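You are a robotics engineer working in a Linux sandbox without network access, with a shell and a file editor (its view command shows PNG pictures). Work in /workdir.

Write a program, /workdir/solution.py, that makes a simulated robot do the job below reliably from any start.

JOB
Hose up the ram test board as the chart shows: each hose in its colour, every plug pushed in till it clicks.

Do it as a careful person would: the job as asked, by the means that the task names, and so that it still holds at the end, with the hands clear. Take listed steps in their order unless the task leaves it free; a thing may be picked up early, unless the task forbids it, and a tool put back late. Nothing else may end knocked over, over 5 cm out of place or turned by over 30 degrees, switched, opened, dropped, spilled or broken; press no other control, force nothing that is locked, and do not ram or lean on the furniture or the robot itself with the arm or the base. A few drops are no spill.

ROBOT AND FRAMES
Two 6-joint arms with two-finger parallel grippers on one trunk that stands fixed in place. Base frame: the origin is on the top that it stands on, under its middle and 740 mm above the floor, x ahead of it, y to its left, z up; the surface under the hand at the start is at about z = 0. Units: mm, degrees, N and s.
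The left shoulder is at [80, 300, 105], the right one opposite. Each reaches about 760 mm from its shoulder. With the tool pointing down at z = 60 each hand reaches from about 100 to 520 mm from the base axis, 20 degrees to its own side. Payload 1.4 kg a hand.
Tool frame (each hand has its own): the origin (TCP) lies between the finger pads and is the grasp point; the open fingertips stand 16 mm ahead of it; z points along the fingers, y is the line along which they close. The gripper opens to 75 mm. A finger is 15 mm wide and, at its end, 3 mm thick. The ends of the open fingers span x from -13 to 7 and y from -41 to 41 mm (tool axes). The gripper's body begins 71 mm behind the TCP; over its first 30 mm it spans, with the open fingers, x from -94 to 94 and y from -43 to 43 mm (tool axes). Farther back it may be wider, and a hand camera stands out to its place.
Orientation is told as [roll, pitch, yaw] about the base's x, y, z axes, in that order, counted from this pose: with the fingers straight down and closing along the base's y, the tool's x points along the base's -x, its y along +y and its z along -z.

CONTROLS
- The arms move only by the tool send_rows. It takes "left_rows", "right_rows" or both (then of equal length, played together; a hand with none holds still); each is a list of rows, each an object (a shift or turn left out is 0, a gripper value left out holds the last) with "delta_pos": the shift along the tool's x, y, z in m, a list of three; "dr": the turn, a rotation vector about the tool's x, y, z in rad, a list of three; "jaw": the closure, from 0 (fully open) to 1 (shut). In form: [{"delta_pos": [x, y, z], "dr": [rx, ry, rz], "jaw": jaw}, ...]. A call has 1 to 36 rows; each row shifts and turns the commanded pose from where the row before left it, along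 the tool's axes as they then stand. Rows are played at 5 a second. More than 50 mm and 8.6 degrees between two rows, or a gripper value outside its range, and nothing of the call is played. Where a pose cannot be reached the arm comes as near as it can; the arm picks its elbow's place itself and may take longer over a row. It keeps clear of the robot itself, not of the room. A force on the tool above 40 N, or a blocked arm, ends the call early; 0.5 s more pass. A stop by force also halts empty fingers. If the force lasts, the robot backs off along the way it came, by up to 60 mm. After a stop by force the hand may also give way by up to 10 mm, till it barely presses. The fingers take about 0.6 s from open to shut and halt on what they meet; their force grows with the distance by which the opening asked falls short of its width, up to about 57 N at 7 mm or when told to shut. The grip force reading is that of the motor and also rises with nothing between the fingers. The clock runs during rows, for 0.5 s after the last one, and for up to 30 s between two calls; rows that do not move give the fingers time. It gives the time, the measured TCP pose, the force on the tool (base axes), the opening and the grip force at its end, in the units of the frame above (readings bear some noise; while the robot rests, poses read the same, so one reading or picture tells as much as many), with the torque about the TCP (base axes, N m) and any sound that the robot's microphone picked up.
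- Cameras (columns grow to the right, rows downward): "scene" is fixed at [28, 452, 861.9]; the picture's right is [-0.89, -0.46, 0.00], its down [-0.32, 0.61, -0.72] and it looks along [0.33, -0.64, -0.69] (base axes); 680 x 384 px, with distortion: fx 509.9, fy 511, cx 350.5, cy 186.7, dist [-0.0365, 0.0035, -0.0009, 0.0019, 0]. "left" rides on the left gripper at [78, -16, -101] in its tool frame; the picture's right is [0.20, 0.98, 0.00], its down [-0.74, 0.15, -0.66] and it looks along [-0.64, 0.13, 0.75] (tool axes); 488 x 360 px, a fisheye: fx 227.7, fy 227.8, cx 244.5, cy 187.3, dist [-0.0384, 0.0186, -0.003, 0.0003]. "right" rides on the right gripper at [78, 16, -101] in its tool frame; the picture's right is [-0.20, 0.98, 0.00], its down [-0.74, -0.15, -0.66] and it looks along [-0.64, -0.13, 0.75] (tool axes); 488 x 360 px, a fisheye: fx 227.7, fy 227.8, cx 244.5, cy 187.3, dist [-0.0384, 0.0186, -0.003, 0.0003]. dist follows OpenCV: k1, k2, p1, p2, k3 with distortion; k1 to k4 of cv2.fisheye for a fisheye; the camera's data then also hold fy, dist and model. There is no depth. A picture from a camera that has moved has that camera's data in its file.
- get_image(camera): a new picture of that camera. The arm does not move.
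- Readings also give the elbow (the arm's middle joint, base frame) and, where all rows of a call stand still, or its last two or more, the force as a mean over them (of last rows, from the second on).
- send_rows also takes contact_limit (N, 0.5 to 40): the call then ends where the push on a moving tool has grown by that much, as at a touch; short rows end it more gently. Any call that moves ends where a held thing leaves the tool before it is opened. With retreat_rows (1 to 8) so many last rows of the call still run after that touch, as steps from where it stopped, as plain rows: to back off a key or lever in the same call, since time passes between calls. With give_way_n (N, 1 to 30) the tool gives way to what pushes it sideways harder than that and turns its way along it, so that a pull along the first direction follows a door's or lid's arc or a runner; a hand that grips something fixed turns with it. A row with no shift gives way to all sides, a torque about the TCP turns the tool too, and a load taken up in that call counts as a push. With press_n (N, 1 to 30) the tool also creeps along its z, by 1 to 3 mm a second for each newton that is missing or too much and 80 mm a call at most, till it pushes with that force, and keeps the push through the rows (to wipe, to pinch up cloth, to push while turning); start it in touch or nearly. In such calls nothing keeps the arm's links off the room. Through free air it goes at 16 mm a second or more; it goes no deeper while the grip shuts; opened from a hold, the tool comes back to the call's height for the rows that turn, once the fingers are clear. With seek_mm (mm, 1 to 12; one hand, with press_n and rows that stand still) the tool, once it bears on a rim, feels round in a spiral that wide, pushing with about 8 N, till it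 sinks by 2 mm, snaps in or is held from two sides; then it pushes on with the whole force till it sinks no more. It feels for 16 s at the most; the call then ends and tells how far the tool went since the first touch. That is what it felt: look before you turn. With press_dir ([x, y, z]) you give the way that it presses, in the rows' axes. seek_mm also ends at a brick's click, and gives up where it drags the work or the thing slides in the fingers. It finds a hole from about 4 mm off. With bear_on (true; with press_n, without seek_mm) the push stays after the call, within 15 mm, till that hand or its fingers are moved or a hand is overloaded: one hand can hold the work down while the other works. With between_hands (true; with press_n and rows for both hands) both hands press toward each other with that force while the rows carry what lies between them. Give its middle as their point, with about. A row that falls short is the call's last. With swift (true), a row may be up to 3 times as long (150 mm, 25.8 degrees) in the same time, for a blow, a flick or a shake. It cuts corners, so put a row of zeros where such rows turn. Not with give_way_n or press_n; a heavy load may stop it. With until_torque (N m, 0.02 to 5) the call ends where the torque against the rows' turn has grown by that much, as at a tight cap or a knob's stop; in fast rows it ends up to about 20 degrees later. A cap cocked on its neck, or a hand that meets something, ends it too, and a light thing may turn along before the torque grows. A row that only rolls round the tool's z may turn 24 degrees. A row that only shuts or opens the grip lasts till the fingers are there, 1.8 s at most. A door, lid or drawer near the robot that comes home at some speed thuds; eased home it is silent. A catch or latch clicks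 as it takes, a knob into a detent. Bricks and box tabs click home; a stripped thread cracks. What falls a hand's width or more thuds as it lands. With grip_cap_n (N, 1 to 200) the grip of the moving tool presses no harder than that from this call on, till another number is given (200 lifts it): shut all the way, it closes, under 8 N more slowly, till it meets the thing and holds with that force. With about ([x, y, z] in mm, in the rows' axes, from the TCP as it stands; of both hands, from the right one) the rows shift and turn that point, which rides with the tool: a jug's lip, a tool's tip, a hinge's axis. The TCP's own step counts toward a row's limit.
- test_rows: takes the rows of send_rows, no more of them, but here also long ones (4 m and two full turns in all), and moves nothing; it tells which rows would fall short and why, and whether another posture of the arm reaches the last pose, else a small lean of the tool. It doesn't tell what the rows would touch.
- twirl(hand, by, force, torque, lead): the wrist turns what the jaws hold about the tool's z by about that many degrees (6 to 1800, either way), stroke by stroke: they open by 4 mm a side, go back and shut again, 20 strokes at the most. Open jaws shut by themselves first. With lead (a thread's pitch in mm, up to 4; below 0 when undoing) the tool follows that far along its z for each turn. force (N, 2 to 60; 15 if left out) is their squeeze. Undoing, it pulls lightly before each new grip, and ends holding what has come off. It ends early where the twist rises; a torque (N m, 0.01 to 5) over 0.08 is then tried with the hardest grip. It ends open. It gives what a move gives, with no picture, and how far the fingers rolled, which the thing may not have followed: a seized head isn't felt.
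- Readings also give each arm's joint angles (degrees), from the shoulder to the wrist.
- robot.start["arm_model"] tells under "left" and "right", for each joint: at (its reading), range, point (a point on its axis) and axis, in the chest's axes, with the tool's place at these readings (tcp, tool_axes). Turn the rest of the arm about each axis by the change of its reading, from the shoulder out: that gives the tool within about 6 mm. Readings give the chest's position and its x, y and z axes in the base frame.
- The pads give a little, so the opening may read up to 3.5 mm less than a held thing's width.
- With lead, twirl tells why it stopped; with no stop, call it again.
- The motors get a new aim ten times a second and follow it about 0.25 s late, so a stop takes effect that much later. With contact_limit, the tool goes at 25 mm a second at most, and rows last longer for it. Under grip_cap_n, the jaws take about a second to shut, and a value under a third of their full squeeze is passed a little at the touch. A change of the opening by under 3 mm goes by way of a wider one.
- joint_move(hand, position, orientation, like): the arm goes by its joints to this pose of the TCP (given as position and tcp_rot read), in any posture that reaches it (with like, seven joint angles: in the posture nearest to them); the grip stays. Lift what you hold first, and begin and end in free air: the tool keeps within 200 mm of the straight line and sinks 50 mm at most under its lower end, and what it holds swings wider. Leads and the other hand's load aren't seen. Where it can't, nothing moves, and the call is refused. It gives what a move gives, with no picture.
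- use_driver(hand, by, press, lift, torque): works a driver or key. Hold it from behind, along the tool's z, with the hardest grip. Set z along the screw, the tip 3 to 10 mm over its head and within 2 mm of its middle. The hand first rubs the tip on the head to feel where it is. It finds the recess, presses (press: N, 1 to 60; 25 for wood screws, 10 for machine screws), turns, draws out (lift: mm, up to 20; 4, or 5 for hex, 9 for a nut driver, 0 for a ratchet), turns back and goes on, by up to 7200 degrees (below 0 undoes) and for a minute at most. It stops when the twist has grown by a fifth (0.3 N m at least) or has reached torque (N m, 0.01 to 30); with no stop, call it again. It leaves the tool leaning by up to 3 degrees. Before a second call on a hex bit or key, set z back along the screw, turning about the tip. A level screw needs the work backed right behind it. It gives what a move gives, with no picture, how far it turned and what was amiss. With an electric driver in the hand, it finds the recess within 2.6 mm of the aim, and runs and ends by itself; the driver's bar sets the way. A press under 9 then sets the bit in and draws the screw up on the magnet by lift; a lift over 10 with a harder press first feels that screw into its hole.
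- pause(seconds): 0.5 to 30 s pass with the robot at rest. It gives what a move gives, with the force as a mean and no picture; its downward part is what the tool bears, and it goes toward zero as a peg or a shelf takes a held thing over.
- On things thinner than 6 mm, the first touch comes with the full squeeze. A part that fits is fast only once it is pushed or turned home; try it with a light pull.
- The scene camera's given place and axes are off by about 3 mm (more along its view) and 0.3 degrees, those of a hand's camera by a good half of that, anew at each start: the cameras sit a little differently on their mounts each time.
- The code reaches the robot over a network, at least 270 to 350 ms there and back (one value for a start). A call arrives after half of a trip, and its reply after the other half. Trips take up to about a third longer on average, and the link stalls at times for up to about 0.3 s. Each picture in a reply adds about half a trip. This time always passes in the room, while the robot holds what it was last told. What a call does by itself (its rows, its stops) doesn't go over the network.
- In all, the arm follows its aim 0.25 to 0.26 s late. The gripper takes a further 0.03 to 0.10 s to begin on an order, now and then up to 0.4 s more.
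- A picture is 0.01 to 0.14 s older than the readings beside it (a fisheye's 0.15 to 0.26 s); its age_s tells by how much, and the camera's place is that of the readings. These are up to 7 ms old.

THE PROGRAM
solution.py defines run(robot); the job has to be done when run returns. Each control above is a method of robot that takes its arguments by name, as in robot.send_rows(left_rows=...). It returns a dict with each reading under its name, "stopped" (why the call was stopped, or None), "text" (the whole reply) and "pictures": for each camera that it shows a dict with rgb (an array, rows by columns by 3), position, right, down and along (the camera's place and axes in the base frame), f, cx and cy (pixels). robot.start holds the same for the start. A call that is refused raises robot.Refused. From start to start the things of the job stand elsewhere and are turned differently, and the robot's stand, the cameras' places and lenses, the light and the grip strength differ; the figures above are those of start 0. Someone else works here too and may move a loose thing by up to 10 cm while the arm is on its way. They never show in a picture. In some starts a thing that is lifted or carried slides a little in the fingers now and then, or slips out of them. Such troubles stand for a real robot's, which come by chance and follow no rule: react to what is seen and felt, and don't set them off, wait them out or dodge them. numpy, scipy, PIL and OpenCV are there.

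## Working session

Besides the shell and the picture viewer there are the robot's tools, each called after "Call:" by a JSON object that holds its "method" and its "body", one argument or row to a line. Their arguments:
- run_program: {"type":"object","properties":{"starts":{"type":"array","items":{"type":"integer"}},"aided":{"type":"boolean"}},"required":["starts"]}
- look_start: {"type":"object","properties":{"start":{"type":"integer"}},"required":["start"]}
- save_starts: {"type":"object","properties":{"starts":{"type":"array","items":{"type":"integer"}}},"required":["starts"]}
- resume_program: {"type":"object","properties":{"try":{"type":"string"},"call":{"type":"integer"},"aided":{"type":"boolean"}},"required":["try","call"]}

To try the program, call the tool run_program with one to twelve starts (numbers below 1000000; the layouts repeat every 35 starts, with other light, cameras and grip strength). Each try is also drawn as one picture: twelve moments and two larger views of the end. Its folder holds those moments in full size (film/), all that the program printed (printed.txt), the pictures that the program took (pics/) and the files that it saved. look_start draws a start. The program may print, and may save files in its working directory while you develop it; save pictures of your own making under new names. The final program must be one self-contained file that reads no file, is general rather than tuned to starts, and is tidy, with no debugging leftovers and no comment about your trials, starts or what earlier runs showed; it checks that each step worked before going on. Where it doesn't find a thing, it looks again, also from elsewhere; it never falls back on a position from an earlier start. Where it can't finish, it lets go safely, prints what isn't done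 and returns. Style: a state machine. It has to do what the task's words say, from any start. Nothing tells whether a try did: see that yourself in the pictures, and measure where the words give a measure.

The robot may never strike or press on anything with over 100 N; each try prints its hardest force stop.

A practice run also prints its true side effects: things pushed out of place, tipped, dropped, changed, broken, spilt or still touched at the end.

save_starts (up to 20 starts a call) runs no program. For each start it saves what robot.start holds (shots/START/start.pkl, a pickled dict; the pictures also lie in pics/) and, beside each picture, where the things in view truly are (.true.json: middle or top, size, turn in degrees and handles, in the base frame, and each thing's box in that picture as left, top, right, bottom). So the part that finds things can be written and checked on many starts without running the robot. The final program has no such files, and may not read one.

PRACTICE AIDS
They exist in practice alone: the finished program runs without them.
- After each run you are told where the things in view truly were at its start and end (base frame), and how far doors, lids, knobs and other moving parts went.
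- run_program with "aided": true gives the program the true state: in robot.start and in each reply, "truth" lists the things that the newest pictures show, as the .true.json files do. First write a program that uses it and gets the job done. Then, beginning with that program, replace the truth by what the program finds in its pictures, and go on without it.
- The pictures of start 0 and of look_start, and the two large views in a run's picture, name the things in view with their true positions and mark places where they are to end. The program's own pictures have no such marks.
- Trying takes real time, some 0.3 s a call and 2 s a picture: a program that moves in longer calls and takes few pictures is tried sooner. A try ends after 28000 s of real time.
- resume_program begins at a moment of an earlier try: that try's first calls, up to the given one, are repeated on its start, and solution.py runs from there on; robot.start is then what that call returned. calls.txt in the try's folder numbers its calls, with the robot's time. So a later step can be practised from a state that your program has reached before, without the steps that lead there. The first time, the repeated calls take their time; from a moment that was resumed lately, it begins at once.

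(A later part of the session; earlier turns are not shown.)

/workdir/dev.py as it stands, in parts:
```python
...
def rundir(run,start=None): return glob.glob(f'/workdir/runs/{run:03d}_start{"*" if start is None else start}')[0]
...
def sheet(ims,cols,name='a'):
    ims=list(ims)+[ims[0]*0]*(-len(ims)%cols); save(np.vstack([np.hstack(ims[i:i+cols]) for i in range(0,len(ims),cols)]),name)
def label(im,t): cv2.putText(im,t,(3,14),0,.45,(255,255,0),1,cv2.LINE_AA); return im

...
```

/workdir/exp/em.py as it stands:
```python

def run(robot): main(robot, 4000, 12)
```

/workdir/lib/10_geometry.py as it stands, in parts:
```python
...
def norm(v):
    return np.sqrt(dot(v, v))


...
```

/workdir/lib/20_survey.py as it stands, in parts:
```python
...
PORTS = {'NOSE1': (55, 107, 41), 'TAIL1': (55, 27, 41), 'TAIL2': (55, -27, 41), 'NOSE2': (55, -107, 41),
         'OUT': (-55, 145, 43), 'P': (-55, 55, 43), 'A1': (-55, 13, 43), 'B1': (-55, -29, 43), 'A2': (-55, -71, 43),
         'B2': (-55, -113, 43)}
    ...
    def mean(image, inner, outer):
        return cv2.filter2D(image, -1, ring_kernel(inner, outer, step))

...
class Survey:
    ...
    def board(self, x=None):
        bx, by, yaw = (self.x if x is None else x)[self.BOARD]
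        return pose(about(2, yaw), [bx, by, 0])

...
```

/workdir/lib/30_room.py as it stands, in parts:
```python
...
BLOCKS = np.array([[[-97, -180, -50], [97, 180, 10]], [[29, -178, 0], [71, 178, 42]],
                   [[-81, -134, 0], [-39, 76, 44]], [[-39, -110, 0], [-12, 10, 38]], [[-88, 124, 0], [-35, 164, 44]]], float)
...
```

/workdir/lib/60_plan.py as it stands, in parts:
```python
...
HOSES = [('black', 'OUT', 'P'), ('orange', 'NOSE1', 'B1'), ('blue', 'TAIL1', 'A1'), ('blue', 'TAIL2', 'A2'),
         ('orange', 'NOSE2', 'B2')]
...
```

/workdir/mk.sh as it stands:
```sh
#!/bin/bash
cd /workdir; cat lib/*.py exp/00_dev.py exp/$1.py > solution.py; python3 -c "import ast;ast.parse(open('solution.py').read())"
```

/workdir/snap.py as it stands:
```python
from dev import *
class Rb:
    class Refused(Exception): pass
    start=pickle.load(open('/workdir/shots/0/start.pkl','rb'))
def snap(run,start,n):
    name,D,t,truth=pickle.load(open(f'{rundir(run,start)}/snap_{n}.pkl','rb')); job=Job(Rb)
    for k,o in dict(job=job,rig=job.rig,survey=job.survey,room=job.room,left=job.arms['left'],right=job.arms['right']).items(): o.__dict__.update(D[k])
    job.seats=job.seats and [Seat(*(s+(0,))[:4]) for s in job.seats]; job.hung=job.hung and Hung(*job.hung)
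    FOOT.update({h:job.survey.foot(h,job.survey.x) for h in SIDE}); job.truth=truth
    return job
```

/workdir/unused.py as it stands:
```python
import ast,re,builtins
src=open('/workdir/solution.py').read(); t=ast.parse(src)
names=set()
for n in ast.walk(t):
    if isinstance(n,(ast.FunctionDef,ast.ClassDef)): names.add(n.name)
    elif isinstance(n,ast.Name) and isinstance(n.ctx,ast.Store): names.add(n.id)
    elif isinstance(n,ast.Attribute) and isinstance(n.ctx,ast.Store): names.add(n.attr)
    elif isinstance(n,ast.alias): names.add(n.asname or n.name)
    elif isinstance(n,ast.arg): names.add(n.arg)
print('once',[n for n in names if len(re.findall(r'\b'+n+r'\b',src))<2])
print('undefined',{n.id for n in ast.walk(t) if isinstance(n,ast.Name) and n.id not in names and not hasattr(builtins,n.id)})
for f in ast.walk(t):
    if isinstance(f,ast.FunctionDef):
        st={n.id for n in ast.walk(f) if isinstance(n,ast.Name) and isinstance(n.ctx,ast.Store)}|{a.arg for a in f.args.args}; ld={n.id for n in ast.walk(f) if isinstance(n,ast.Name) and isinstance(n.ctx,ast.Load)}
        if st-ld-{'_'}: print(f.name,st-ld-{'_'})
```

```bash
cd /workdir && ls runs/025_start107/film | tail -4; cat > q81.py <<'E'
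from snap import *
ns=sorted(int(f.split('_')[-1][:-4]) for f in glob.glob(rundir(25,107)+'/snap_*.pkl'))
job=snap(25,107,ns[-2]); print(job.survey.board()); print(BLOCKS); print(PORTS)
seen={}
for n in ns:
    if n>243:
        for t in snap(25,107,n).truth or []:
            if 'black' in t['name']: seen[(t['name'],tuple(np.round(t['centre'])))]=(n,t)
for k,(n,t) in seen.items(): print(n,{a:b for a,b in t.items()})
E
python3 q81.py | cut -c1-400
```

```text
08_1217s.png
09_1427s.png
10_1763s.png
11_2119s.png
[[  1.    -0.     0.   385.03]
 [  0.     1.     0.    29.73]
 [  0.     0.     1.     0.  ]
 [  0.     0.     0.     1.  ]]
[[[ -97. -180.  -50.]
  [  97.  180.   10.]]

 [[  29. -178.    0.]
  [  71.  178.   42.]]

 [[ -81. -134.    0.]
  [ -39.   76.   44.]]

 [[ -39. -110.    0.]
  [ -12.   10.   38.]]

 [[ -88.  124.    0.]
  [ -35.  164.   44.]]]
{'NOSE1': (55, 107, 41), 'TAIL1': (55, 27, 41), 'TAIL2': (55, -27, 41), 'NOSE2': (55, -107, 41), 'OUT': (-55, 145, 43), 'P': (-55, 55, 43), 'A1': (-55, 13, 43), 'B1': (-55, -29, 43), 'A2': (-55, -71, 43), 'B2': (-55, -113, 43)}
664 {'name': 'black air hose', 'centre': [508.0, 268.0, 6.0], 'corners': [[372.0, 218.0, 13.0], [372.0, 218.0, 13.0], [647.0, 310.0, 7.0], [647.0, 310.0, 7.0]], 'top_z': 13.0}
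664 {'name': 'black hose plug', 'centre': [353.0, 211.0, 15.0], 'size': [14.0, 17.0, 42.0], 'yaw': -73.0, 'tilt': 97, 'foot_top_z': [2.0, 28.0]}
664 {'name': 'black hose plug', 'centre': [667.0, 315.0, 7.0], 'size': [14.0, 17.0, 42.0], 'yaw': -75.0, 'tilt': 90, 'foot_top_z': [-4.0, 18.0]}
```

View /workdir/runs/025_start107/film/11_2119s.png

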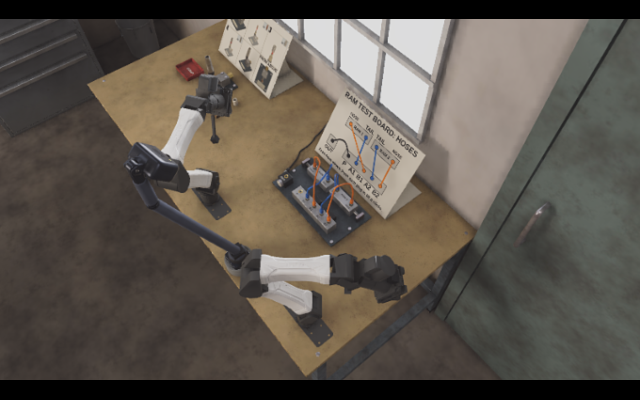

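```bash
cd /workdir && sed -n 1,172p lib/35_plugs.py
```

```text
# ---------------------------------------------------------------- seeing plugs

WOOD = np.array([165.0, 130.0, 90.0])
SLEEVE_MIDDLE = 31.0


def wood_colour(rgb):
    """The middle colour of the bench top in a picture, if it shows enough of it."""
    pixels = rgb[::3, ::3].reshape(-1, 3).astype(float)
    r, g, b = pixels.T
    wood = pixels[(g > 60) & (r > 1.03 * g) & (r < 1.55 * g) & (b < 0.85 * g) & (b > 0.45 * g)]
    return np.median(wood, 0) if len(wood) > 0.08 * len(pixels) else None


def shares(rgb):
    """For each hose colour, and for bare metal, how much each pixel of a balanced picture belongs to it."""
    def behind(image):
        disc = cv2.getStructuringElement(cv2.MORPH_ELLIPSE, (35, 35))
        return cv2.morphologyEx(cv2.blur(image, (3, 3)), cv2.MORPH_CLOSE, disc)

    r, g, b = rgb.astype(np.float32).transpose(2, 0, 1)
    top, warmth = np.maximum(np.maximum(r, g), b) + 1, (r - b) / (r + b + 20)
    ground = np.clip(behind(warmth), -0.2, 0.27)
    orange = np.clip(((r - g) / (r + g + 20) - 0.15) / 0.14, 0, 1)
    blue = np.clip((0.35 * ground - 0.065 - warmth) / (0.37 * ground + 0.14), 0, 1)
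    dark = np.clip((np.log(np.minimum(behind(top), 170) / top) - 0.2) / 0.4, 0, 1)
    black = dark * np.clip((0.245 - warmth) / 0.09, 0, 1) * (1 - cv2.dilate(np.maximum(blue, orange), np.ones((3, 3))))
    metal = np.clip((0.26 - np.abs(warmth)) / 0.13, 0, 1) * np.clip((top - 65) / 35, 0, 1)
    return {'orange': orange, 'blue': blue, 'black': black, 'metal': metal, 'shade': -np.log(np.minimum(top, 190) + 10)}


def patch(lengths, widths, radius=0.0):
    """Points on a plug: behind its tip, to its side, and toward the eye, as far as they lie on a round of that radius."""
    return np.array([[s, u, np.sqrt(max(radius ** 2 - u ** 2, 0))] for s in lengths for u in widths])


# Pairs of patches, in the hose's colour and beside it: both sides of the sleeve, both of the hose, and the sleeve's end.
PATCHES = [patch(lengths, side * np.array(widths))
           for lengths, pair in (((26, 29, 32, 35), ((2.5, 4.2, 5.5), (7.5, 9.0))),
                                 ((45, 50, 55, 60, 65), ((0.5, 2.0), (4.0, 5.6))))
           for side in (1, -1) for widths in pair]
PATCHES += [patch((23.1, 24.8), (-4, -1.3, 1.3, 4), 6.5), patch((20.9, 19.2), (-4, -1.3, 1.3, 4), 7.0)]
PATCH_POINTS = np.concatenate(PATCHES) - [SLEEVE_MIDDLE, 0, 0]
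PATCH_MEANS = np.repeat(np.diag([1 / len(p) for p in PATCHES]), [len(p) for p in PATCHES], 0)
METAL_POINTS = np.concatenate([patch((3, 7), (0,), 2.2), patch((13, 16, 19), (-2.5, 2.5), 7.0)]) - [SLEEVE_MIDDLE, 0, 0]


def features(picture, colour, centres, axes):
    """For plugs with their sleeves at these centres: the contrast of each pair of patches, and the metal's showing."""
    side = unit(np.cross(axes, picture.T[:3, 3] - centres))
    frames = np.stack([axes, side, np.cross(side, axes)], 1)
    points = centres[:, None] + PATCH_POINTS @ frames
    own = picture.sample(points, picture.shares[colour]) @ PATCH_MEANS
    contrast = own[:, ::2] - own[:, 1::2]
    if colour == 'black':  # it may stand before dark things, so any step in shade counts
        shade = picture.sample(points, picture.shares['shade']) @ PATCH_MEANS
        step = shade[:, ::2] - shade[:, 1::2]
        contrast = 1.45 * step / (np.abs(step) + [0.45, 0.45, 0.25, 0.25, 0.45]) * own[:, [0, 2, 8]].mean(1, keepdims=True)
    metal = picture.sample(centres[:, None] + METAL_POINTS @ frames, picture.shares['metal']).mean(1)
    return np.column_stack([contrast, np.clip(metal / 0.5, 0.35 * np.clip(2 * axes[:, 2] - 0.4, 0, 1), 1)])


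def likeness(pictures, colour, centres, axes):
    """Near 1 for a plug that shows well in all the pictures, and about a half or less where there is none."""
    parts = np.concatenate([[features(p, colour, centres[i:i + 4000], axes[i:i + 4000]) for p in pictures]
                            for i in range(0, len(centres), 4000)], 1)
    parts = (parts + np.sqrt(parts * parts + 0.04)) / 2
    return np.exp((np.log(parts) @ [0.2, 0.2, 0.11, 0.11, 0.2, 0.18]).mean(0))


def plug_pose(centre, axis):
    side = unit(np.cross(UP + [1e-6, 0, 0], axis))
    return pose(np.column_stack([np.cross(side, axis), side, axis]), centre - SLEEVE_MIDDLE * axis)


def score_of(pictures, colour, plug):
    return likeness(pictures, colour, along(plug, SLEEVE_MIDDLE)[None], plug[None, :3, 2])[0]


def refine(pictures, colour, plug, level=False):
    """The best pose near this one, by a shrinking random search; a level plug keeps its height."""
    freedom = np.array([1, 1, 0 if level else 1])
    mean, root = np.r_[along(plug, SLEEVE_MIDDLE), plug[:3, 2]], np.diag(np.r_[3.0 * freedom, 0.15 * freedom])
    for _ in range(10):
        tries = mean + RANDOM.normal(size=(300, 6)) @ root.T
        tries[:, 3:] = unit(tries[:, 3:])
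        best = tries[np.argsort(-likeness(pictures, colour, tries[:, :3], tries[:, 3:]))[:40]]
        mean = best.mean(0)
        root = np.linalg.cholesky(np.cov(best.T) + 0.15 * root @ root.T + 1e-9 * np.eye(6))
    return plug_pose(mean[:3], unit(mean[3:]))


def find_plugs(pictures, colour, points, axes, count, level=False):
    """Scores and poses of plugs with their sleeve near one of the points and their hose along one of the axes."""
    def filled(offsets):
        return np.min([np.concatenate([p.sample(part[:, None] + offsets @ p.T[:3, :3].T, p.shares[colour]).mean(1)
                                       for part in np.array_split(points, len(points) // 30000 + 1)])
                       for p in pictures], 0) if len(points) else np.zeros(0)

    points = points[filled(np.zeros((1, 3))) > 0.4]
    ring = toward(np.arange(0, 360, 45))
    blob = filled(4 * ring) - 0.6 * filled(14 * ring)
    points = points[np.argsort(-blob)[:min(600, (blob > 0.25).sum())]]
    if not len(points):
        return []
    scores = likeness(pictures, colour, np.repeat(points, len(axes), 0), np.tile(axes, (len(points), 1)))
    scores, found = scores.reshape(len(points), -1), []
    while len(found) < count and scores.max() > 0.25:
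        i, j = np.unravel_index(scores.argmax(), scores.shape)
        plug = refine(pictures, colour, plug_pose(points[i], axes[j]), level)
        found.append((score_of(pictures, colour, plug), plug))
        scores[(norm(points - points[i]) < 8) | (norm(points - along(plug, SLEEVE_MIDDLE)) < 14)] = 0
    return sorted(found, key=lambda item: -item[0])


def trace(pictures, colour, plug):
    """Points along the first stretch of a plug's hose, by a beam search for a thin line in all the pictures."""
    paths, ways, scores = along(plug, PLUG_LENGTH)[None, None], plug[None, :3, 2], np.zeros(1)
    for _ in range(8):
        parents = np.resize(np.arange(len(paths)), 6000)
        new = unit(ways[parents] + RANDOM.normal(0, 0.17, (len(parents), 3)))
        points = paths[parents, -1:] + new[:, None] * np.array([[4.7], [9.3], [14.0]])
        scores = scores[parents] - 2 * norm(new - ways[parents]) ** 2
        for p in pictures:
            side, image = 6 * unit(np.cross(new, p.T[:3, 3] - points[:, 1]))[:, None], p.shares[colour]
            beside = np.maximum(p.sample(points + side, image), p.sample(points - side, image))
            scores += np.maximum(p.sample(points, image) - beside, 0).mean(1)
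        best = np.argsort(-scores)[:150]
        paths, ways, scores = np.concatenate([paths[parents], points], 1)[best], new[best], scores[best]
    return paths[:30].mean(0)


def clutter(picture, plug):
    """How much of the places for the fingers, on both sides of a lying plug, is taken by hoses."""
    places = apply(plug, [[4, side * y, s] for side in (1, -1) for y in (11, 14, 17) for s in (16, 21, 26, 31)])
    return sum(picture.sample(places[None], picture.shares[colour]).mean() for colour in ('orange', 'blue', 'black'))


def hidden(picture, points, room):
    """Whether each point lies outside the picture, or behind something."""
    eye, off = picture.T[:3, 3], picture.project(points) - picture.centre
    outside = (norm(off) > 0.485 * picture.rgb.shape[1]) | (off[..., 1] < 3 - picture.centre[1])
    centres, radii = (np.concatenate(parts) for parts in zip(*picture.arms))
    far = norm(centres - eye) > radii + 25
    return outside | (room.leeway(points, eye + 0 * points, (centres[far], radii[far]), 12) < 1)


# ---------------------------------------------------------------- holding plugs

BITE, HOVER = 29.0, 55.0
SLANTS = np.arange(55.0, 64.1, 3.0)  # at others, the hand's body meets the hose or its camera the table
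SLANT_COSTS = np.abs(SLANTS - 61) / 4
HEADINGS = np.arange(-180.0, 180.0, 5.0)


def grip_at(slant, depth=7.0):
    """A plug's pose in the tool's frame. When the plug stands upright, the fingers lean by slant from straight down."""
    R = np.swapaxes(facing(0, slant), -1, -2)
    return pose(R, np.array([-5, 0, depth]) - BITE * R[..., 2])


def squeezed(grip):
    """The pose that a plug between the open fingers takes when they shut, with its x pointing away from the hand."""
    R = facing(0, slant_of(grip)).T @ about(2, 180 * (slant_of(grip) < 0))
    return pose(R, along(grip, BITE) * [1, 0, 1] - BITE * R[:, 2])


def slant_of(grip):
    return np.degrees(np.arctan2(-grip[..., 0, 2], -grip[..., 2, 2]))
```

```bash
cd /workdir && python3 unused.py; awk 'length>130{print FILENAME": "FNR": "length}' lib/*.py; grep -n "nut" mock_extra.py exp/em.py | head; cat mk_all.sh; ./mk.sh em && time ./mk_all.sh 26 7 2>&1 | tail -20 | cut -c1-200
```

```text
once []
undefined {'trouble'}
roadmap {'self'}
stands {'self'}
enters {'self'}
#!/bin/bash
cd /workdir; echo "$@" | tr ' ' '\n' | OMP_NUM_THREADS=1 OPENBLAS_NUM_THREADS=1 xargs -P2 -I{} sh -c 'python3 mock.py {} > /tmp/mock{}.out 2>&1'
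for s in "$@"; do echo "$s: $(grep -h 'hoses known' /tmp/mock$s.out) $(grep -E 'STATE' /tmp/mock_start$s/log.txt | grep -v -E 'calibrate|find_board' | awk '{print $4}' | sed 's/hand_over/H/;s/pick/p/;s/plug_first/1/;s/plug_second/2/;s/let_go/LG/;s/lift_clear/LC/;s/lay_down/LD/;s/finish/F/;s/unplug/UP/;s/retake/RT/;s/check/C/' | tr -d '\n') $(tail -1 /tmp/mock_start$s/log.txt)"; grep SETBACK /tmp/mock_start$s/log.txt | cut -d' ' -f5- | cut -c1-110| sort | uniq -c; done
26:  pH12pH12pH12pH12pH12CF [287 932] END left 0 real 39 cpu 37
7:  pHLGH12pHLGH12RT2pHLGH12pHLGH12pH12CF [416 1394] END left 0 real 106 cpu 98
real	1m46.449s
user	2m14.105s
sys	0m1.293s
```

```bash
cd /workdir && cat lib/*.py > solution.py && cp solution.py final_b.py && python3 -c "import ast;ast.parse(open('solution.py').read())" && diff final_a.py final_b.py; df -h /workdir | tail -1
```

```text
608c608
<     blue = np.clip(((ground - warmth) / (ground + 0.5) - 0.31) / 0.31, 0, 1)
---
>     blue = np.clip((0.35 * ground - 0.065 - warmth) / (0.37 * ground + 0.14), 0, 1)
754a755,763
> def nut_end(picture, camera, grip):
>     """How far behind its tip a held plug is seen to be bright; its sleeve is no brighter than the fingers beside it."""
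>     def brightness(lengths, widths):
>         return picture.sample(apply(grip, [[[-PLUG_RADIUS, y, s] for y in widths] for s in lengths]), T=camera).min(-1) + 10
> 
>     plug, fingers = brightness(range(15, 38), range(-4, 5)), brightness(range(32, 42), (-13, -11, 11, 13))
>     return 14.5 + np.clip(np.log(np.median(plug, 1) / np.median(fingers)) / 0.25, 0, 1).sum()
> 
> 
790a800
> MORE_THAN_NUT = 26.0  # a plug that is seen to be bright farther back has swung or slid in the fingers
854c864
<         self.barred = np.zeros((0, 6))
---
>         self.barred, self.failed_ports = np.zeros((0, 6)), []
874a885,887
>     def nut(self):
>         return nut_end(self.rig.picture(self.hand), self.rig.survey.mount(self.hand), self.grip)
> 
922c935
<         """After a stop the commanded pose is known only roughly: a move by the joints, on the spot, sets it anew."""
---
>         """After a stop the commanded pose is known only roughly, till a move by the joints, on the spot, has set it anew."""
924c937
<             self.adrift, aim = False, self.joints()
---
>             self.aim = self.joints()
929c942
<                 self.aim = aim
---
>                 self.adrift = False
1006a1020,1022
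>     def picture(self, hand):
>         return Picture(self.take(self.robot.get_image(camera=hand))['pictures'][hand])
> 
1009c1025
<         picture = Picture(self.take(self.robot.get_image(camera=hand))['pictures'][hand])
---
>         picture = self.picture(hand)
1238c1254,1255
<         totals = [cost + sum(c + c * c / 16 for c in (seat.costs.min() for seat in seats)) for cost, seats in options]
---
>         totals = [cost + sum(c + c * c / 16 for c in (seat.costs.min() for seat in seats))
>                   + sum(2.0 * rig.arms[seat.hand].failed_ports.count(seat.port) for seat in seats) for cost, seats in options]
1252c1269
< PATIENCE, TIME_ALLOWED = 50, 3600
---
> PATIENCE, TIME_ALLOWED = 60, 5400
1516c1533
<         if score_of([near], self.colour, exact) < 0.5:
---
>         if score_of([near], self.colour, exact) < (0.3 if rig.dangling else 0.5):  # a hanging plug may be backlit
1726a1744
>             arm.failed_ports.append(port)
1758c1776
<         """Both hands carry the hose over the board, and one of them plugs in."""
---
>         """Both hands carry the hose over the board; if both plugs still sit well in them, one is plugged in."""
1761a1780,1783
>         for arm in self.arms.values():
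>             if arm.nut() > MORE_THAN_NUT + self.setbacks / 2:
>                 arm.sure = False
>                 raise Setback(f'the plug has shifted in the {arm.hand} hand')
/dev/vda        252G  2.6G   79G   4% /
```

Call:
{"method": "run_program", "body": {
  "starts": [350,351,352,353,354,355,356,357,358,359,360,361],
  "aided": false
}}

```text
start 350: the program ran to its end; ended at 1255 s after 348 calls; force stops 0; side effects: none; picture: runs/026_start350/film.png
truly, at the start (base frame, mm): black air hose middle [341.0, -47.0, 5.0]; black hose plug middle [176.0, -68.0, 7.0], turned -84.0 degrees; black hose plug middle [506.0, -32.0, 7.0], turned -84.0 degrees; blue air hose middle [393.0, 16.0, 5.0]; blue hose plug middle [230.0, -14.0, 8.0], turned -80.0 degrees; blue hose plug middle [556.0, 46.0, 8.0], turned -80.0 degrees; orange air hose middle [331.0, -490.0, 5.0]; orange hose plug middle [168.0, -461.0, 8.0], turned -100.0 degrees; orange hose plug middle [494.0, -520.0, 8.0], turned -100.0 degrees; blue air hose middle [337.0, -574.0, 5.0]; blue hose plug middle [172.0, -585.0, 8.0], turned -87.0 degrees; blue hose plug middle [503.0, -563.0, 8.0], turned -86.0 degrees; orange air hose middle [271.0, -620.0, 5.0]; orange hose plug middle [109.0, -584.0, 8.0], turned -103.0 degrees; orange hose plug middle [433.0, -655.0, 8.0], turned -102.0 degrees; new gas diffuser middle [405.0, 355.0, 14.0], turned 90.0 degrees
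truly, at the end (base frame, mm): black air hose middle [347.0, -171.0, 139.0]; black hose plug middle [330.0, -124.0, 55.0], turned -142.0 degrees; black hose plug middle [330.0, -216.0, 55.0], turned -175.0 degrees; blue air hose middle [391.0, -325.0, 141.0]; blue hose plug middle [329.0, -340.0, 56.0], turned -155.0 degrees; blue hose plug middle [440.0, -298.0, 55.0], turned 63.0 degrees; orange air hose middle [395.0, -238.0, 135.0]; orange hose plug middle [330.0, -299.0, 56.0], turned -121.0 degrees; orange hose plug middle [440.0, -164.0, 56.0], turned 51.0 degrees; blue air hose middle [382.0, -248.0, 142.0]; blue hose plug middle [329.0, -257.0, 56.0], turned -127.0 degrees; blue hose plug middle [440.0, -242.0, 56.0], turned 75.0 degrees; orange air hose middle [392.0, -353.0, 134.0]; orange hose plug middle [441.0, -377.0, 56.0], turned -38.0 degrees; orange hose plug middle [330.0, -383.0, 55.0], turned 179.0 degrees; torch leaflet middle [629.0, 495.0, 133.0], turned -90.0 degrees

start 351: the program ran to its end; ended at 1172 s after 326 calls; force stops 0; side effects: none; picture: runs/026_start351/film.png
truly, at the start (base frame, mm): black air hose middle [267.0, 30.0, 5.0]; black hose plug middle [108.0, -14.0, 7.0], turned -76.0 degrees; black hose plug middle [429.0, 68.0, 7.0], turned -76.0 degrees; blue air hose middle [302.0, 101.0, 5.0]; blue hose plug middle [137.0, 90.0, 8.0], turned -86.0 degrees; blue hose plug middle [468.0, 112.0, 8.0], turned -86.0 degrees; orange air hose middle [244.0, -343.0, 17.0]; orange hose plug middle [109.0, -436.0, 7.0], turned -63.0 degrees; orange hose plug middle [353.0, -224.0, 33.0], turned -33.0 degrees; blue air hose middle [436.0, -387.0, 7.0]; blue hose plug middle [283.0, -330.0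, 28.0], turned 75.0 degrees; blue hose plug middle [583.0, -461.0, 8.0], turned 60.0 degrees; orange air hose middle [301.0, -424.0, 6.0]; orange hose plug middle [153.0, -498.0, 7.0], turned -66.0 degrees; orange hose plug middle [450.0, -350.0, 8.0], turned -66.0 degrees; new gas diffuser middle [355.0, 455.0, 14.0], turned 90.0 degrees
truly, at the end (base frame, mm): black air hose middle [300.0, -77.0, 136.0]; black hose plug middle [280.0, -115.0, 55.0], turned -136.0 degrees; black hose plug middle [280.0, -25.0, 56.0], turned -62.0 degrees; blue air hose middle [342.0, -236.0, 137.0]; blue hose plug middle [390.0, -196.0, 56.0], turned -167.0 degrees; blue hose plug middle [280.0, -241.0, 55.0], turned 19.0 degrees; orange air hose middle [336.0, -128.0, 137.0]; orange hose plug middle [279.0, -198.0, 57.0], turned -109.0 degrees; orange hose plug middle [389.0, -63.0, 56.0], turned 22.0 degrees; blue air hose middle [336.0, -133.0, 136.0]; blue hose plug middle [279.0, -158.0, 56.0], turned 102.0 degrees; blue hose plug middle [390.0, -143.0, 55.0], turned -166.0 degrees; orange air hose middle [330.0, -276.0, 142.0]; orange hose plug middle [391.0, -277.0, 56.0], turned 4.0 degrees; orange hose plug middle [280.0, -283.0, 55.0], turned 166.0 degrees; wooden tip block middle [265.0, 455.0, 7.0], turned -90.0 degrees

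start 352: the program ran to its end; ended at 1256 s after 348 calls; force stops 0; side effects: none; picture: runs/026_start352/film.png
truly, at the start (base frame, mm): black air hose middle [489.0, 289.0, 5.0]; black hose plug middle [324.0, 271.0, 7.0], turned -85.0 degrees; black hose plug middle [654.0, 302.0, 7.0], turned -85.0 degrees; blue air hose middle [345.0, 356.0, 5.0]; blue hose plug middle [180.0, 371.0, 8.0], turned -95.0 degrees; blue hose plug middle [510.0, 341.0, 8.0], turned -95.0 degrees; orange air hose middle [333.0, -158.0, 7.0]; orange hose plug middle [167.0, -159.0, 7.0], turned -95.0 degrees; orange hose plug middle [497.0, -140.0, 15.0], turned -78.0 degrees; blue air hose middle [441.0, -263.0, 4.0]; blue hose plug middle [276.0, -274.0, 8.0], turned -87.0 degrees; blue hose plug middle [606.0, -246.0, 8.0], turned -83.0 degrees; orange air hose middle [478.0, -340.0, 5.0]; orange hose plug middle [312.0, -346.0, 8.0], turned -88.0 degrees; orange hose plug middle [643.0, -335.0, 8.0], turned -88.0 degrees; hose chart middle [609.0, 23.0, 133.0], turned -90.0 degrees
truly, at the end (base frame, mm): black air hose middle [334.0, 128.0, 144.0]; black hose plug middle [330.0, 176.0, 56.0], turned -130.0 degrees; black hose plug middle [330.0, 85.0, 55.0], turned 91.0 degrees; blue air hose middle [400.0, 50.0, 138.0]; blue hose plug middle [440.0, 57.0, 56.0], turned 17.0 degrees; blue hose plug middle [330.0, 43.0, 56.0], turned -155.0 degrees; orange air hose middle [385.0, -75.0, 142.0]; orange hose plug middle [441.0, -77.0, 56.0], turned 33.0 degrees; orange hose plug middle [329.0, -83.0, 55.0], turned -159.0 degrees; blue air hose middle [390.0, -26.0, 141.0]; blue hose plug middle [330.0, -41.0, 55.0], turned -70.0 degrees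; blue hose plug middle [440.0, 4.0, 56.0], turned -44.0 degrees; orange air hose middle [392.0, 65.0, 135.0]; orange hose plug middle [330.0, 1.0, 55.0], turned -85.0 degrees; orange hose plug middle [440.0, 137.0, 55.0], turned 33.0 degrees; new gas diffuser middle [405.0, 655.0, 14.0], turned 90.0 degrees
hand_over: the black plug is not where it was expected

start 353: the program ran to its end; ended at 1256 s after 346 calls; force stops 0; side effects: none; picture: runs/026_start353/film.png
truly, at the start (base frame, mm): black air hose middle [456.0, 281.0, 5.0]; black hose plug middle [292.0, 260.0, 7.0], turned -84.0 degrees; black hose plug middle [621.0, 296.0, 7.0], turned -84.0 degrees; blue air hose middle [310.0, 309.0, 5.0]; blue hose plug middle [158.0, 244.0, 8.0], turned -67.0 degrees; blue hose plug middle [463.0, 373.0, 8.0], turned -67.0 degrees; orange air hose middle [374.0, -207.0, 6.0]; orange hose plug middle [209.0, -192.0, 7.0], turned -95.0 degrees; orange hose plug middle [537.0, -234.0, 8.0], turned -103.0 degrees; blue air hose middle [250.0, -229.0, 4.0]; blue hose plug middle [94.0, -173.0, 8.0], turned -111.0 degrees; blue hose plug middle [409.0, -276.0, 8.0], turned -103.0 degrees; orange air hose middle [489.0, -218.0, 5.0]; orange hose plug middle [324.0, -235.0, 8.0], turned 95.0 degrees; orange hose plug middle [654.0, -201.0, 8.0], turned 97.0 degrees; hose chart middle [629.0, 35.0, 133.0], turned -90.0 degrees
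truly, at the end (base frame, mm): black air hose middle [344.0, 131.0, 141.0]; black hose plug middle [330.0, 176.0, 56.0], turned -134.0 degrees; black hose plug middle [330.0, 85.0, 55.0], turned 120.0 degrees; blue air hose middle [387.0, -37.0, 137.0]; blue hose plug middle [440.0, 4.0, 56.0], turned -166.0 degrees; blue hose plug middle [330.0, -41.0, 55.0], turned 105.0 degrees; orange air hose middle [387.0, -68.0, 140.0]; orange hose plug middle [440.0, -78.0, 56.0], turned 20.0 degrees; orange hose plug middle [330.0, -83.0, 55.0], turned 161.0 degrees; blue air hose middle [395.0, 36.0, 133.0]; blue hose plug middle [440.0, 57.0, 56.0], turned -44.0 degrees; blue hose plug middle [330.0, 43.0, 55.0], turned -74.0 degrees; orange air hose middle [383.0, 67.0, 136.0]; orange hose plug middle [331.0, 1.0, 56.0], turned 115.0 degrees; orange hose plug middle [440.0, 137.0, 55.0], turned -97.0 degrees; new contact tip middle [315.0, 655.0, 26.0], turned 90.0 degrees

start 354: the program ran to its end; ended at 1203 s after 332 calls; force stops 0; side effects: none; picture: runs/026_start354/film.png
truly, at the start (base frame, mm): black air hose middle [449.0, 209.0, 5.0]; black hose plug middle [288.0, 168.0, 7.0], turned -77.0 degrees; black hose plug middle [611.0, 245.0, 7.0], turned -77.0 degrees; blue air hose middle [343.0, 202.0, 5.0]; blue hose plug middle [182.0, 162.0, 8.0], turned -76.0 degrees; blue hose plug middle [503.0, 243.0, 8.0], turned -76.0 degrees; orange air hose middle [505.0, -310.0, 5.0]; orange hose plug middle [342.0, -281.0, 8.0], turned -100.0 degrees; orange hose plug middle [668.0, -340.0, 8.0], turned -100.0 degrees; blue air hose middle [502.0, -390.0, 5.0]; blue hose plug middle [338.0, -363.0, 8.0], turned -99.0 degrees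; blue hose plug middle [665.0, -416.0, 8.0], turned -99.0 degrees; orange air hose middle [337.0, -449.0, 5.0]; orange hose plug middle [180.0, -396.0, 8.0], turned -109.0 degrees; orange hose plug middle [494.0, -502.0, 8.0], turned -109.0 degrees; new gas diffuser middle [405.0, 555.0, 14.0], turned 90.0 degrees
truly, at the end (base frame, mm): black air hose middle [346.0, 30.0, 140.0]; black hose plug middle [330.0, 76.0, 56.0], turned -149.0 degrees; black hose plug middle [331.0, -16.0, 56.0], turned -162.0 degrees; blue air hose middle [390.0, -134.0, 140.0]; blue hose plug middle [440.0, -97.0, 56.0], turned -167.0 degrees; blue hose plug middle [330.0, -141.0, 56.0], turned 61.0 degrees; orange air hose middle [383.0, -176.0, 143.0]; orange hose plug middle [441.0, -177.0, 56.0], turned -7.0 degrees; orange hose plug middle [330.0, -183.0, 55.0], turned 176.0 degrees; blue air hose middle [380.0, -51.0, 141.0]; blue hose plug middle [329.0, -57.0, 56.0], turned -154.0 degrees; blue hose plug middle [441.0, -42.0, 56.0], turned -17.0 degrees; orange air hose middle [395.0, -36.0, 134.0]; orange hose plug middle [330.0, -99.0, 55.0], turned -95.0 degrees; orange hose plug middle [440.0, 37.0, 55.0], turned 31.0 degrees; new contact tip middle [315.0, 555.0, 26.0], turned 90.0 degrees

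start 355: the program ran to its end; ended at 1553 s after 431 calls; force stops 0; side effects: none; picture: runs/026_start355/film.png
truly, at the start (base frame, mm): black air hose middle [311.0, 288.0, 5.0]; black hose plug middle [151.0, 329.0, 7.0], turned -105.0 degrees; black hose plug middle [471.0, 241.0, 7.0], turned -106.0 degrees; blue air hose middle [486.0, 343.0, 5.0]; blue hose plug middle [327.0, 390.0, 8.0], turned -106.0 degrees; blue hose plug middle [645.0, 296.0, 8.0], turned -106.0 degrees; orange air hose middle [298.0, -174.0, 6.0]; orange hose plug middle [145.0, -111.0, 7.0], turned -119.0 degrees; orange hose plug middle [458.0, -213.0, 7.0], turned -97.0 degrees; blue air hose middle [270.0, -217.0, 5.0]; blue hose plug middle [108.0, -182.0, 8.0], turned -102.0 degrees; blue hose plug middle [432.0, -251.0, 8.0], turned -102.0 degrees; orange air hose middle [269.0, -344.0, 5.0]; orange hose plug middle [112.0, -397.0, 8.0], turned -71.0 degrees; orange hose plug middle [426.0, -292.0, 8.0], turned -72.0 degrees; hose chart middle [629.0, 35.0, 133.0], turned -90.0 degrees
truly, at the end (base frame, mm): black air hose middle [348.0, 126.0, 140.0]; black hose plug middle [329.0, 84.0, 56.0], turned -148.0 degrees; black hose plug middle [330.0, 175.0, 56.0], turned 105.0 degrees; blue air hose middle [383.0, -25.0, 141.0]; blue hose plug middle [441.0, 3.0, 56.0], turned -164.0 degrees; blue hose plug middle [330.0, -41.0, 55.0], turned 49.0 degrees; orange air hose middle [383.0, -71.0, 142.0]; orange hose plug middle [440.0, -78.0, 56.0], turned 29.0 degrees; orange hose plug middle [330.0, -83.0, 55.0], turned 102.0 degrees; blue air hose middle [397.0, 37.0, 135.0]; blue hose plug middle [441.0, 57.0, 56.0], turned -41.0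 degrees; blue hose plug middle [329.0, 43.0, 56.0], turned -103.0 degrees; orange air hose middle [390.0, 67.0, 135.0]; orange hose plug middle [440.0, 136.0, 56.0], turned 0.0 degrees; orange hose plug middle [331.0, 1.0, 56.0], turned 39.0 degrees; new contact tip middle [315.0, 655.0, 26.0], turned 90.0 degrees
pick: a move was cut short
pick: a move was cut short
hand_over: the black plug is not where it was expected

start 356: the program ran to its end; ended at 1158 s after 327 calls; force stops 0; side effects: none; picture: runs/026_start356/film.png
truly, at the start (base frame, mm): black air hose middle [303.0, -14.0, 5.0]; black hose plug middle [144.0, -59.0, 7.0], turned -76.0 degrees; black hose plug middle [464.0, 25.0, 7.0], turned -76.0 degrees; blue air hose middle [489.0, 100.0, 5.0]; blue hose plug middle [332.0, 154.0, 8.0], turned -109.0 degrees; blue hose plug middle [646.0, 47.0, 8.0], turned -109.0 degrees; orange air hose middle [388.0, -429.0, 5.0]; orange hose plug middle [224.0, -404.0, 8.0], turned -99.0 degrees; orange hose plug middle [551.0, -455.0, 8.0], turned -99.0 degrees; blue air hose middle [280.0, -501.0, 5.0]; blue hose plug middle [116.0, -483.0, 8.0], turned -96.0 degrees; blue hose plug middle [445.0, -519.0, 8.0], turned -96.0 degrees; orange air hose middle [401.0, -597.0, 5.0]; orange hose plug middle [238.0, -569.0, 8.0], turned -100.0 degrees; orange hose plug middle [564.0, -626.0, 8.0], turned -100.0 degrees; new gas diffuser middle [405.0, 405.0, 14.0], turned 90.0 degrees
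truly, at the end (base frame, mm): black air hose middle [346.0, -124.0, 141.0]; black hose plug middle [330.0, -74.0, 55.0], turned -148.0 degrees; black hose plug middle [331.0, -166.0, 56.0], turned 149.0 degrees; blue air hose middle [378.0, -208.0, 141.0]; blue hose plug middle [440.0, -193.0, 55.0], turned 152.0 degrees; blue hose plug middle [330.0, -207.0, 55.0], turned 60.0 degrees; orange air hose middle [382.0, -327.0, 143.0]; orange hose plug middle [440.0, -326.0, 56.0], turned -29.0 degrees; orange hose plug middle [330.0, -333.0, 55.0], turned -154.0 degrees; blue air hose middle [389.0, -279.0, 141.0]; blue hose plug middle [330.0, -292.0, 56.0], turned -136.0 degrees; blue hose plug middle [440.0, -246.0, 56.0], turned 55.0 degrees; orange air hose middle [395.0, -189.0, 134.0]; orange hose plug middle [440.0, -114.0, 56.0], turned -119.0 degrees; orange hose plug middle [330.0, -249.0, 55.0], turned -160.0 degrees; torch leaflet middle [629.0, 545.0, 133.0], turned -90.0 degrees

start 357: the program ran to its end; ended at 1760 s after 472 calls; force stops 0; side effects: none; picture: runs/026_start357/film.png
truly, at the start (base frame, mm): black air hose middle [304.0, 123.0, 6.0]; black hose plug middle [138.0, 114.0, 7.0], turned -90.0 degrees; black hose plug middle [469.0, 136.0, 7.0], turned -83.0 degrees; blue air hose middle [240.0, 112.0, 4.0]; blue hose plug middle [84.0, 58.0, 8.0], turned -71.0 degrees; blue hose plug middle [397.0, 167.0, 8.0], turned -71.0 degrees; orange air hose middle [113.0, -298.0, 5.0]; orange hose plug middle [-48.0, -262.0, 8.0], turned -103.0 degrees; orange hose plug middle [275.0, -335.0, 8.0], turned -103.0 degrees; blue air hose middle [268.0, -391.0, 4.0]; blue hose plug middle [105.0, -420.0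, 8.0], turned -80.0 degrees; blue hose plug middle [431.0, -361.0, 8.0], turned -80.0 degrees; orange air hose middle [141.0, -398.0, 5.0]; orange hose plug middle [-24.0, -410.0, 8.0], turned -86.0 degrees; orange hose plug middle [307.0, -395.0, 9.0], turned -92.0 degrees; hose chart middle [481.0, -115.0, 133.0], turned -90.0 degrees
truly, at the end (base frame, mm): black air hose middle [175.0, -18.0, 142.0]; black hose plug middle [180.0, 26.0, 56.0], turned -23.0 degrees; black hose plug middle [180.0, -65.0, 55.0], turned -8.0 degrees; blue air hose middle [230.0, -175.0, 141.0]; blue hose plug middle [180.0, -191.0, 55.0], turned 142.0 degrees; blue hose plug middle [289.0, -147.0, 56.0], turned -43.0 degrees; orange air hose middle [230.0, -89.0, 132.0]; orange hose plug middle [179.0, -149.0, 56.0], turned -55.0 degrees; orange hose plug middle [289.0, -13.0, 55.0], turned -80.0 degrees; blue air hose middle [242.0, -111.0, 139.0]; blue hose plug middle [180.0, -107.0, 55.0], turned 100.0 degrees; blue hose plug middle [291.0, -93.0, 56.0], turned 135.0 degrees; orange air hose middle [241.0, -235.0, 142.0]; orange hose plug middle [290.0, -227.0, 55.0], turned 89.0 degrees; orange hose plug middle [180.0, -233.0, 55.0], turned 117.0 degrees; new gas diffuser middle [255.0, 505.0, 14.0], turned 90.0 degrees
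pick: the black plug is not where it was expected

start 358: the program ran to its end; ended at 1438 s after 385 calls; force stops 0; side effects: none; picture: runs/026_start358/film.png
truly, at the start (base frame, mm): black air hose middle [221.0, 64.0, 5.0]; black hose plug middle [55.0, 67.0, 7.0], turned -92.0 degrees; black hose plug middle [387.0, 55.0, 7.0], turned -93.0 degrees; blue air hose middle [149.0, 141.0, 5.0]; blue hose plug middle [-14.0, 168.0, 8.0], turned -99.0 degrees; blue hose plug middle [313.0, 115.0, 8.0], turned -99.0 degrees; orange air hose middle [389.0, -426.0, 5.0]; orange hose plug middle [224.0, -413.0, 8.0], turned -95.0 degrees; blue air hose middle [178.0, -412.0, 5.0]; blue hose plug middle [14.0, -437.0, 8.0], turned -81.0 degrees; blue hose plug middle [342.0, -386.0, 8.0], turned -81.0 degrees; orange air hose middle [219.0, -488.0, 5.0]; orange hose plug middle [54.0, -492.0, 8.0], turned -89.0 degrees; orange hose plug middle [385.0, -485.0, 8.0], turned -89.0 degrees; new gas diffuser middle [305.0, 455.0, 14.0], turned 90.0 degrees; new contact tip middle [215.0, 455.0, 26.0], turned 90.0 degrees
truly, at the end (base frame, mm): black air hose middle [241.0, -69.0, 143.0]; black hose plug middle [230.0, -115.0, 55.0], turned -62.0 degrees; black hose plug middle [231.0, -25.0, 56.0], turned 45.0 degrees; blue air hose middle [264.0, -245.0, 124.0]; blue hose plug middle [339.0, -198.0, 56.0], turned 37.0 degrees; blue hose plug middle [230.0, -240.0, 56.0], turned 30.0 degrees; orange air hose middle [287.0, -132.0, 135.0]; orange hose plug middle [340.0, -64.0, 56.0], turned -88.0 degrees; orange hose plug middle [230.0, -199.0, 55.0], turned -101.0 degrees; blue air hose middle [285.0, -116.0, 106.0]; blue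 hose plug middle [340.0, -142.0, 56.0], turned -44.0 degrees; blue hose plug middle [230.0, -158.0, 56.0], turned -170.0 degrees; orange air hose middle [283.0, -286.0, 142.0]; orange hose plug middle [340.0, -277.0, 55.0], turned -36.0 degrees; orange hose plug middle [230.0, -283.0, 55.0], turned -146.0 degrees; new gas diffuser middle [305.0, 455.0, 14.0], turned 90.0 degrees
plug_first: a pose is out of reach
hand_over: the fingers did not shut on the plug alone

start 359: the program ran to its end; ended at 1248 s after 343 calls; force stops 0; side effects: none; picture: runs/026_start359/film.png
truly, at the start (base frame, mm): black air hose middle [455.0, 300.0, 5.0]; black hose plug middle [290.0, 296.0, 7.0], turned -90.0 degrees; black hose plug middle [621.0, 297.0, 7.0], turned -90.0 degrees; blue air hose middle [322.0, 367.0, 5.0]; blue hose plug middle [158.0, 347.0, 8.0], turned -83.0 degrees; blue hose plug middle [487.0, 388.0, 8.0], turned -83.0 degrees; orange air hose middle [252.0, -149.0, 6.0]; orange hose plug middle [91.0, -110.0, 7.0], turned -107.0 degrees; orange hose plug middle [415.0, -181.0, 7.0], turned -99.0 degrees; blue air hose middle [362.0, -211.0, 6.0]; blue hose plug middle [204.0, -160.0, 7.0], turned -107.0 degrees; blue hose plug middle [519.0, -265.0, 7.0], turned -107.0 degrees; orange air hose middle [431.0, -255.0, 7.0]; orange hose plug middle [269.0, -289.0, 7.0], turned -74.0 degrees; orange hose plug middle [596.0, -242.0, 7.0], turned -92.0 degrees; new contact tip middle [315.0, 655.0, 26.0], turned 90.0 degrees
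truly, at the end (base frame, mm): black air hose middle [333.0, 127.0, 143.0]; black hose plug middle [331.0, 175.0, 56.0], turned -133.0 degrees; black hose plug middle [329.0, 85.0, 56.0], turned -12.0 degrees; blue air hose middle [385.0, 66.0, 137.0]; blue hose plug middle [329.0, 43.0, 56.0], turned 98.0 degrees; blue hose plug middle [441.0, 57.0, 56.0], turned 136.0 degrees; orange air hose middle [388.0, 69.0, 135.0]; orange hose plug middle [330.0, 1.0, 55.0], turned -62.0 degrees; orange hose plug middle [440.0, 136.0, 56.0], turned 5.0 degrees; blue air hose middle [392.0, -32.0, 139.0]; blue hose plug middle [330.0, -41.0, 55.0], turned -80.0 degrees; blue hose plug middle [440.0, 3.0, 55.0], turned -47.0 degrees; orange air hose middle [380.0, -71.0, 141.0]; orange hose plug middle [440.0, -77.0, 55.0], turned -31.0 degrees; orange hose plug middle [330.0, -83.0, 55.0], turned -95.0 degrees; new contact tip middle [315.0, 655.0, 26.0], turned 90.0 degrees
plug_first: the plug has slipped from the left hand

start 360: the program ran to its end; ended at 1406 s after 389 calls; force stops 0; side effects: none; picture: runs/026_start360/film.png
truly, at the start (base frame, mm): black air hose middle [504.0, 289.0, 5.0]; black hose plug middle [347.0, 235.0, 7.0], turned -72.0 degrees; black hose plug middle [662.0, 338.0, 7.0], turned -72.0 degrees; blue air hose middle [297.0, 360.0, 5.0]; blue hose plug middle [142.0, 302.0, 8.0], turned -69.0 degrees; blue hose plug middle [452.0, 419.0, 8.0], turned -69.0 degrees; orange air hose middle [343.0, -180.0, 5.0]; orange hose plug middle [184.0, -134.0, 8.0], turned -106.0 degrees; blue air hose middle [461.0, -192.0, 6.0]; blue hose plug middle [296.0, -184.0, 8.0], turned -90.0 degrees; orange air hose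 middle [390.0, -344.0, 5.0]; orange hose plug middle [228.0, -312.0, 8.0], turned -101.0 degrees; orange hose plug middle [552.0, -377.0, 8.0], turned -101.0 degrees; hose chart middle [629.0, 35.0, 133.0], turned -90.0 degrees; new gas diffuser middle [405.0, 655.0, 14.0], turned 90.0 degrees; new contact tip middle [315.0, 655.0, 26.0], turned 90.0 degrees
truly, at the end (base frame, mm): black air hose middle [342.0, 130.0, 142.0]; black hose plug middle [330.0, 176.0, 55.0], turned -127.0 degrees; black hose plug middle [330.0, 84.0, 56.0], turned 105.0 degrees; blue air hose middle [364.0, -12.0, 87.0]; blue hose plug middle [330.0, -41.0, 55.0], turned -134.0 degrees; blue hose plug middle [440.0, 3.0, 55.0], turned -95.0 degrees; orange air hose middle [387.0, 67.0, 136.0]; orange hose plug middle [330.0, 1.0, 55.0], turned -66.0 degrees; orange hose plug middle [440.0, 137.0, 55.0], turned 4.0 degrees; blue air hose middle [387.0, 62.0, 136.0]; blue hose plug middle [329.0, 43.0, 55.0], turned 82.0 degrees; blue hose plug middle [441.0, 57.0, 56.0], turned 113.0 degrees; orange air hose middle [378.0, -68.0, 140.0]; orange hose plug middle [441.0, -77.0, 56.0], turned -2.0 degrees; orange hose plug middle [329.0, -83.0, 56.0], turned -159.0 degrees; new contact tip middle [315.0, 655.0, 26.0], turned 90.0 degrees
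hand_over: the blue plug has moved

start 361: the program ran to its end; ended at 1472 s after 396 calls; force stops 0; side effects: none; picture: runs/026_start361/film.png
truly, at the start (base frame, mm): black air hose middle [316.0, 224.0, 5.0]; black hose plug middle [158.0, 175.0, 7.0], turned -74.0 degrees; black hose plug middle [476.0, 268.0, 7.0], turned -74.0 degrees; blue air hose middle [450.0, 301.0, 5.0]; blue hose plug middle [285.0, 299.0, 8.0], turned -89.0 degrees; blue hose plug middle [616.0, 303.0, 8.0], turned -89.0 degrees; orange air hose middle [498.0, -216.0, 5.0]; orange hose plug middle [333.0, -223.0, 8.0], turned -88.0 degrees; orange hose plug middle [664.0, -210.0, 8.0], turned -88.0 degrees; blue air hose middle [335.0, -238.0, 5.0]; blue hose plug middle [500.0, -241.0, 8.0], turned -91.0 degrees; orange air hose middle [522.0, -305.0, 5.0]; orange hose plug middle [356.0, -310.0, 8.0], turned -88.0 degrees; orange hose plug middle [688.0, -301.0, 8.0], turned -89.0 degrees; hose chart middle [629.0, 35.0, 133.0], turned -90.0 degrees; new gas diffuser middle [405.0, 655.0, 14.0], turned 90.0 degrees
truly, at the end (base frame, mm): black air hose middle [329.0, 127.0, 143.0]; black hose plug middle [330.0, 175.0, 55.0], turned -124.0 degrees; black hose plug middle [330.0, 85.0, 55.0], turned 28.0 degrees; blue air hose middle [402.0, 49.0, 135.0]; blue hose plug middle [440.0, 58.0, 56.0], turned -165.0 degrees; blue hose plug middle [329.0, 43.0, 56.0], turned 65.0 degrees; orange air hose middle [392.0, -60.0, 135.0]; orange hose plug middle [441.0, -78.0, 56.0], turned -58.0 degrees; orange hose plug middle [330.0, -83.0, 55.0], turned 160.0 degrees; blue air hose middle [384.0, -20.0, 142.0]; blue hose plug middle [330.0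, -41.0, 56.0], turned -71.0 degrees; blue hose plug middle [440.0, 3.0, 55.0], turned -46.0 degrees; orange air hose middle [391.0, 64.0, 135.0]; orange hose plug middle [330.0, 1.0, 56.0], turned -91.0 degrees; orange hose plug middle [439.0, 137.0, 56.0], turned 63.0 degrees; new contact tip middle [315.0, 655.0, 26.0], turned 90.0 degrees
hand_over: the black plug is not where it was expected
plug_first: the plug has shifted in the right hand
```

```bash
cd /workdir && cat > q82.py <<'E'
from dev import *
E={350:[('k',330,-124,55,330,-216,55),('b',329,-340,56,440,-298,55),('o',330,-299,56,440,-164,56),('b',329,-257,56,440,-242,56),('o',441,-377,56,330,-383,55)],
351:[('k',280,-115,55,280,-25,56),('b',390,-196,56,280,-241,55),('o',279,-198,57,389,-63,56),('b',279,-158,56,390,-143,55),('o',391,-277,56,280,-283,55)],
352:[('k',330,176,56,330,85,55),('b',440,57,56,330,43,56),('o',441,-77,56,329,-83,55),('b',330,-41,55,440,4,56),('o',330,1,55,440,137,55)],
353:[('k',330,176,56,330,85,55),('b',440,4,56,330,-41,55),('o',440,-78,56,330,-83,55),('b',440,57,56,330,43,55),('o',331,1,56,440,137,55)],
354:[('k',330,76,56,331,-16,56),('b',440,-97,56,330,-141,56),('o',441,-177,56,330,-183,55),('b',329,-57,56,441,-42,56),('o',330,-99,55,440,37,55)],
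355:[('k',329,84,56,330,175,56),('b',441,3,56,330,-41,55),('o',440,-78,56,330,-83,55),('b',441,57,56,329,43,56),('o',440,136,56,331,1,56)],
356:[('k',330,-74,55,331,-166,56),('b',440,-193,55,330,-207,55),('o',440,-326,56,330,-333,55),('b',330,-292,56,440,-246,56),('o',440,-114,56,330,-249,55)],
357:[('k',180,26,56,180,-65,55),('b',180,-191,55,289,-147,56),('o',179,-149,56,289,-13,55),('b',180,-107,55,291,-93,56),('o',290,-227,55,180,-233,55)],
358:[('k',230,-115,55,231,-25,56),('b',339,-198,56,230,-240,56),('o',340,-64,56,230,-199,55),('b',340,-142,56,230,-158,56),('o',340,-277,55,230,-283,55)],
359:[('k',331,175,56,329,85,56),('b',329,43,56,441,57,56),('o',330,1,55,440,136,56),('b',330,-41,55,440,3,55),('o',440,-77,55,330,-83,55)],
360:[('k',330,176,55,330,84,56),('b',330,-41,55,440,3,55),('o',330,1,55,440,137,55),('b',329,43,55,441,57,56),('o',441,-77,56,329,-83,56)],
361:[('k',330,175,55,330,85,55),('b',440,58,56,329,43,56),('o',441,-78,56,330,-83,55),('b',330,-41,56,440,3,55),('o',330,1,56,439,137,56)]}
names=list(PORTS); P=np.array([PORTS[n] for n in names],float); want={(c,frozenset((a,b))) for c,a,b in HOSES}
for s,hs in E.items():
    pts=np.array([h[1:] for h in hs],float).reshape(-1,3); c=pts[:,:2].mean(0)-P[:,:2].mean(0); d=norm(pts[:,None,:2]-c-P[:,:2]); i=d.argmin(1)
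    got={({'k':'black','b':'blue','o':'orange'}[h[0]],frozenset((names[i[2*k]],names[i[2*k+1]]))) for k,h in enumerate(hs)}
    print(s,got==want,'off',d.min(1).max().round(1),'z',pts[:,2].min(),pts[:,2].max(),'|',open(rundir(26,s)+'/printed.txt').read().count('Not done'))
ims=[]
for s in (351,358,360):
    fs=sorted(glob.glob(rundir(26,s)+'/pics/*.png'),key=lambda f:int(os.path.basename(f).split('_')[0]))[-3:]
    ims+=[label(cv2.imread(f)[...,::-1].copy(),str(s)) for f in fs]
sheet(ims,3,'a')
E
python3 q82.py
```

```text
350 True off 1.3 z 55.0 56.0 | 0
351 True off 1.4 z 55.0 57.0 | 0
352 True off 1.0 z 55.0 56.0 | 0
353 True off 1.1 z 55.0 56.0 | 0
354 True off 1.4 z 55.0 56.0 | 0
355 True off 1.3 z 55.0 56.0 | 0
356 True off 1.3 z 55.0 56.0 | 0
357 True off 1.2 z 55.0 56.0 | 0
358 True off 1.3 z 55.0 56.0 | 0
359 True off 1.0 z 55.0 56.0 | 0
360 True off 1.0 z 55.0 56.0 | 0
361 True off 1.5 z 55.0 56.0 | 0
```

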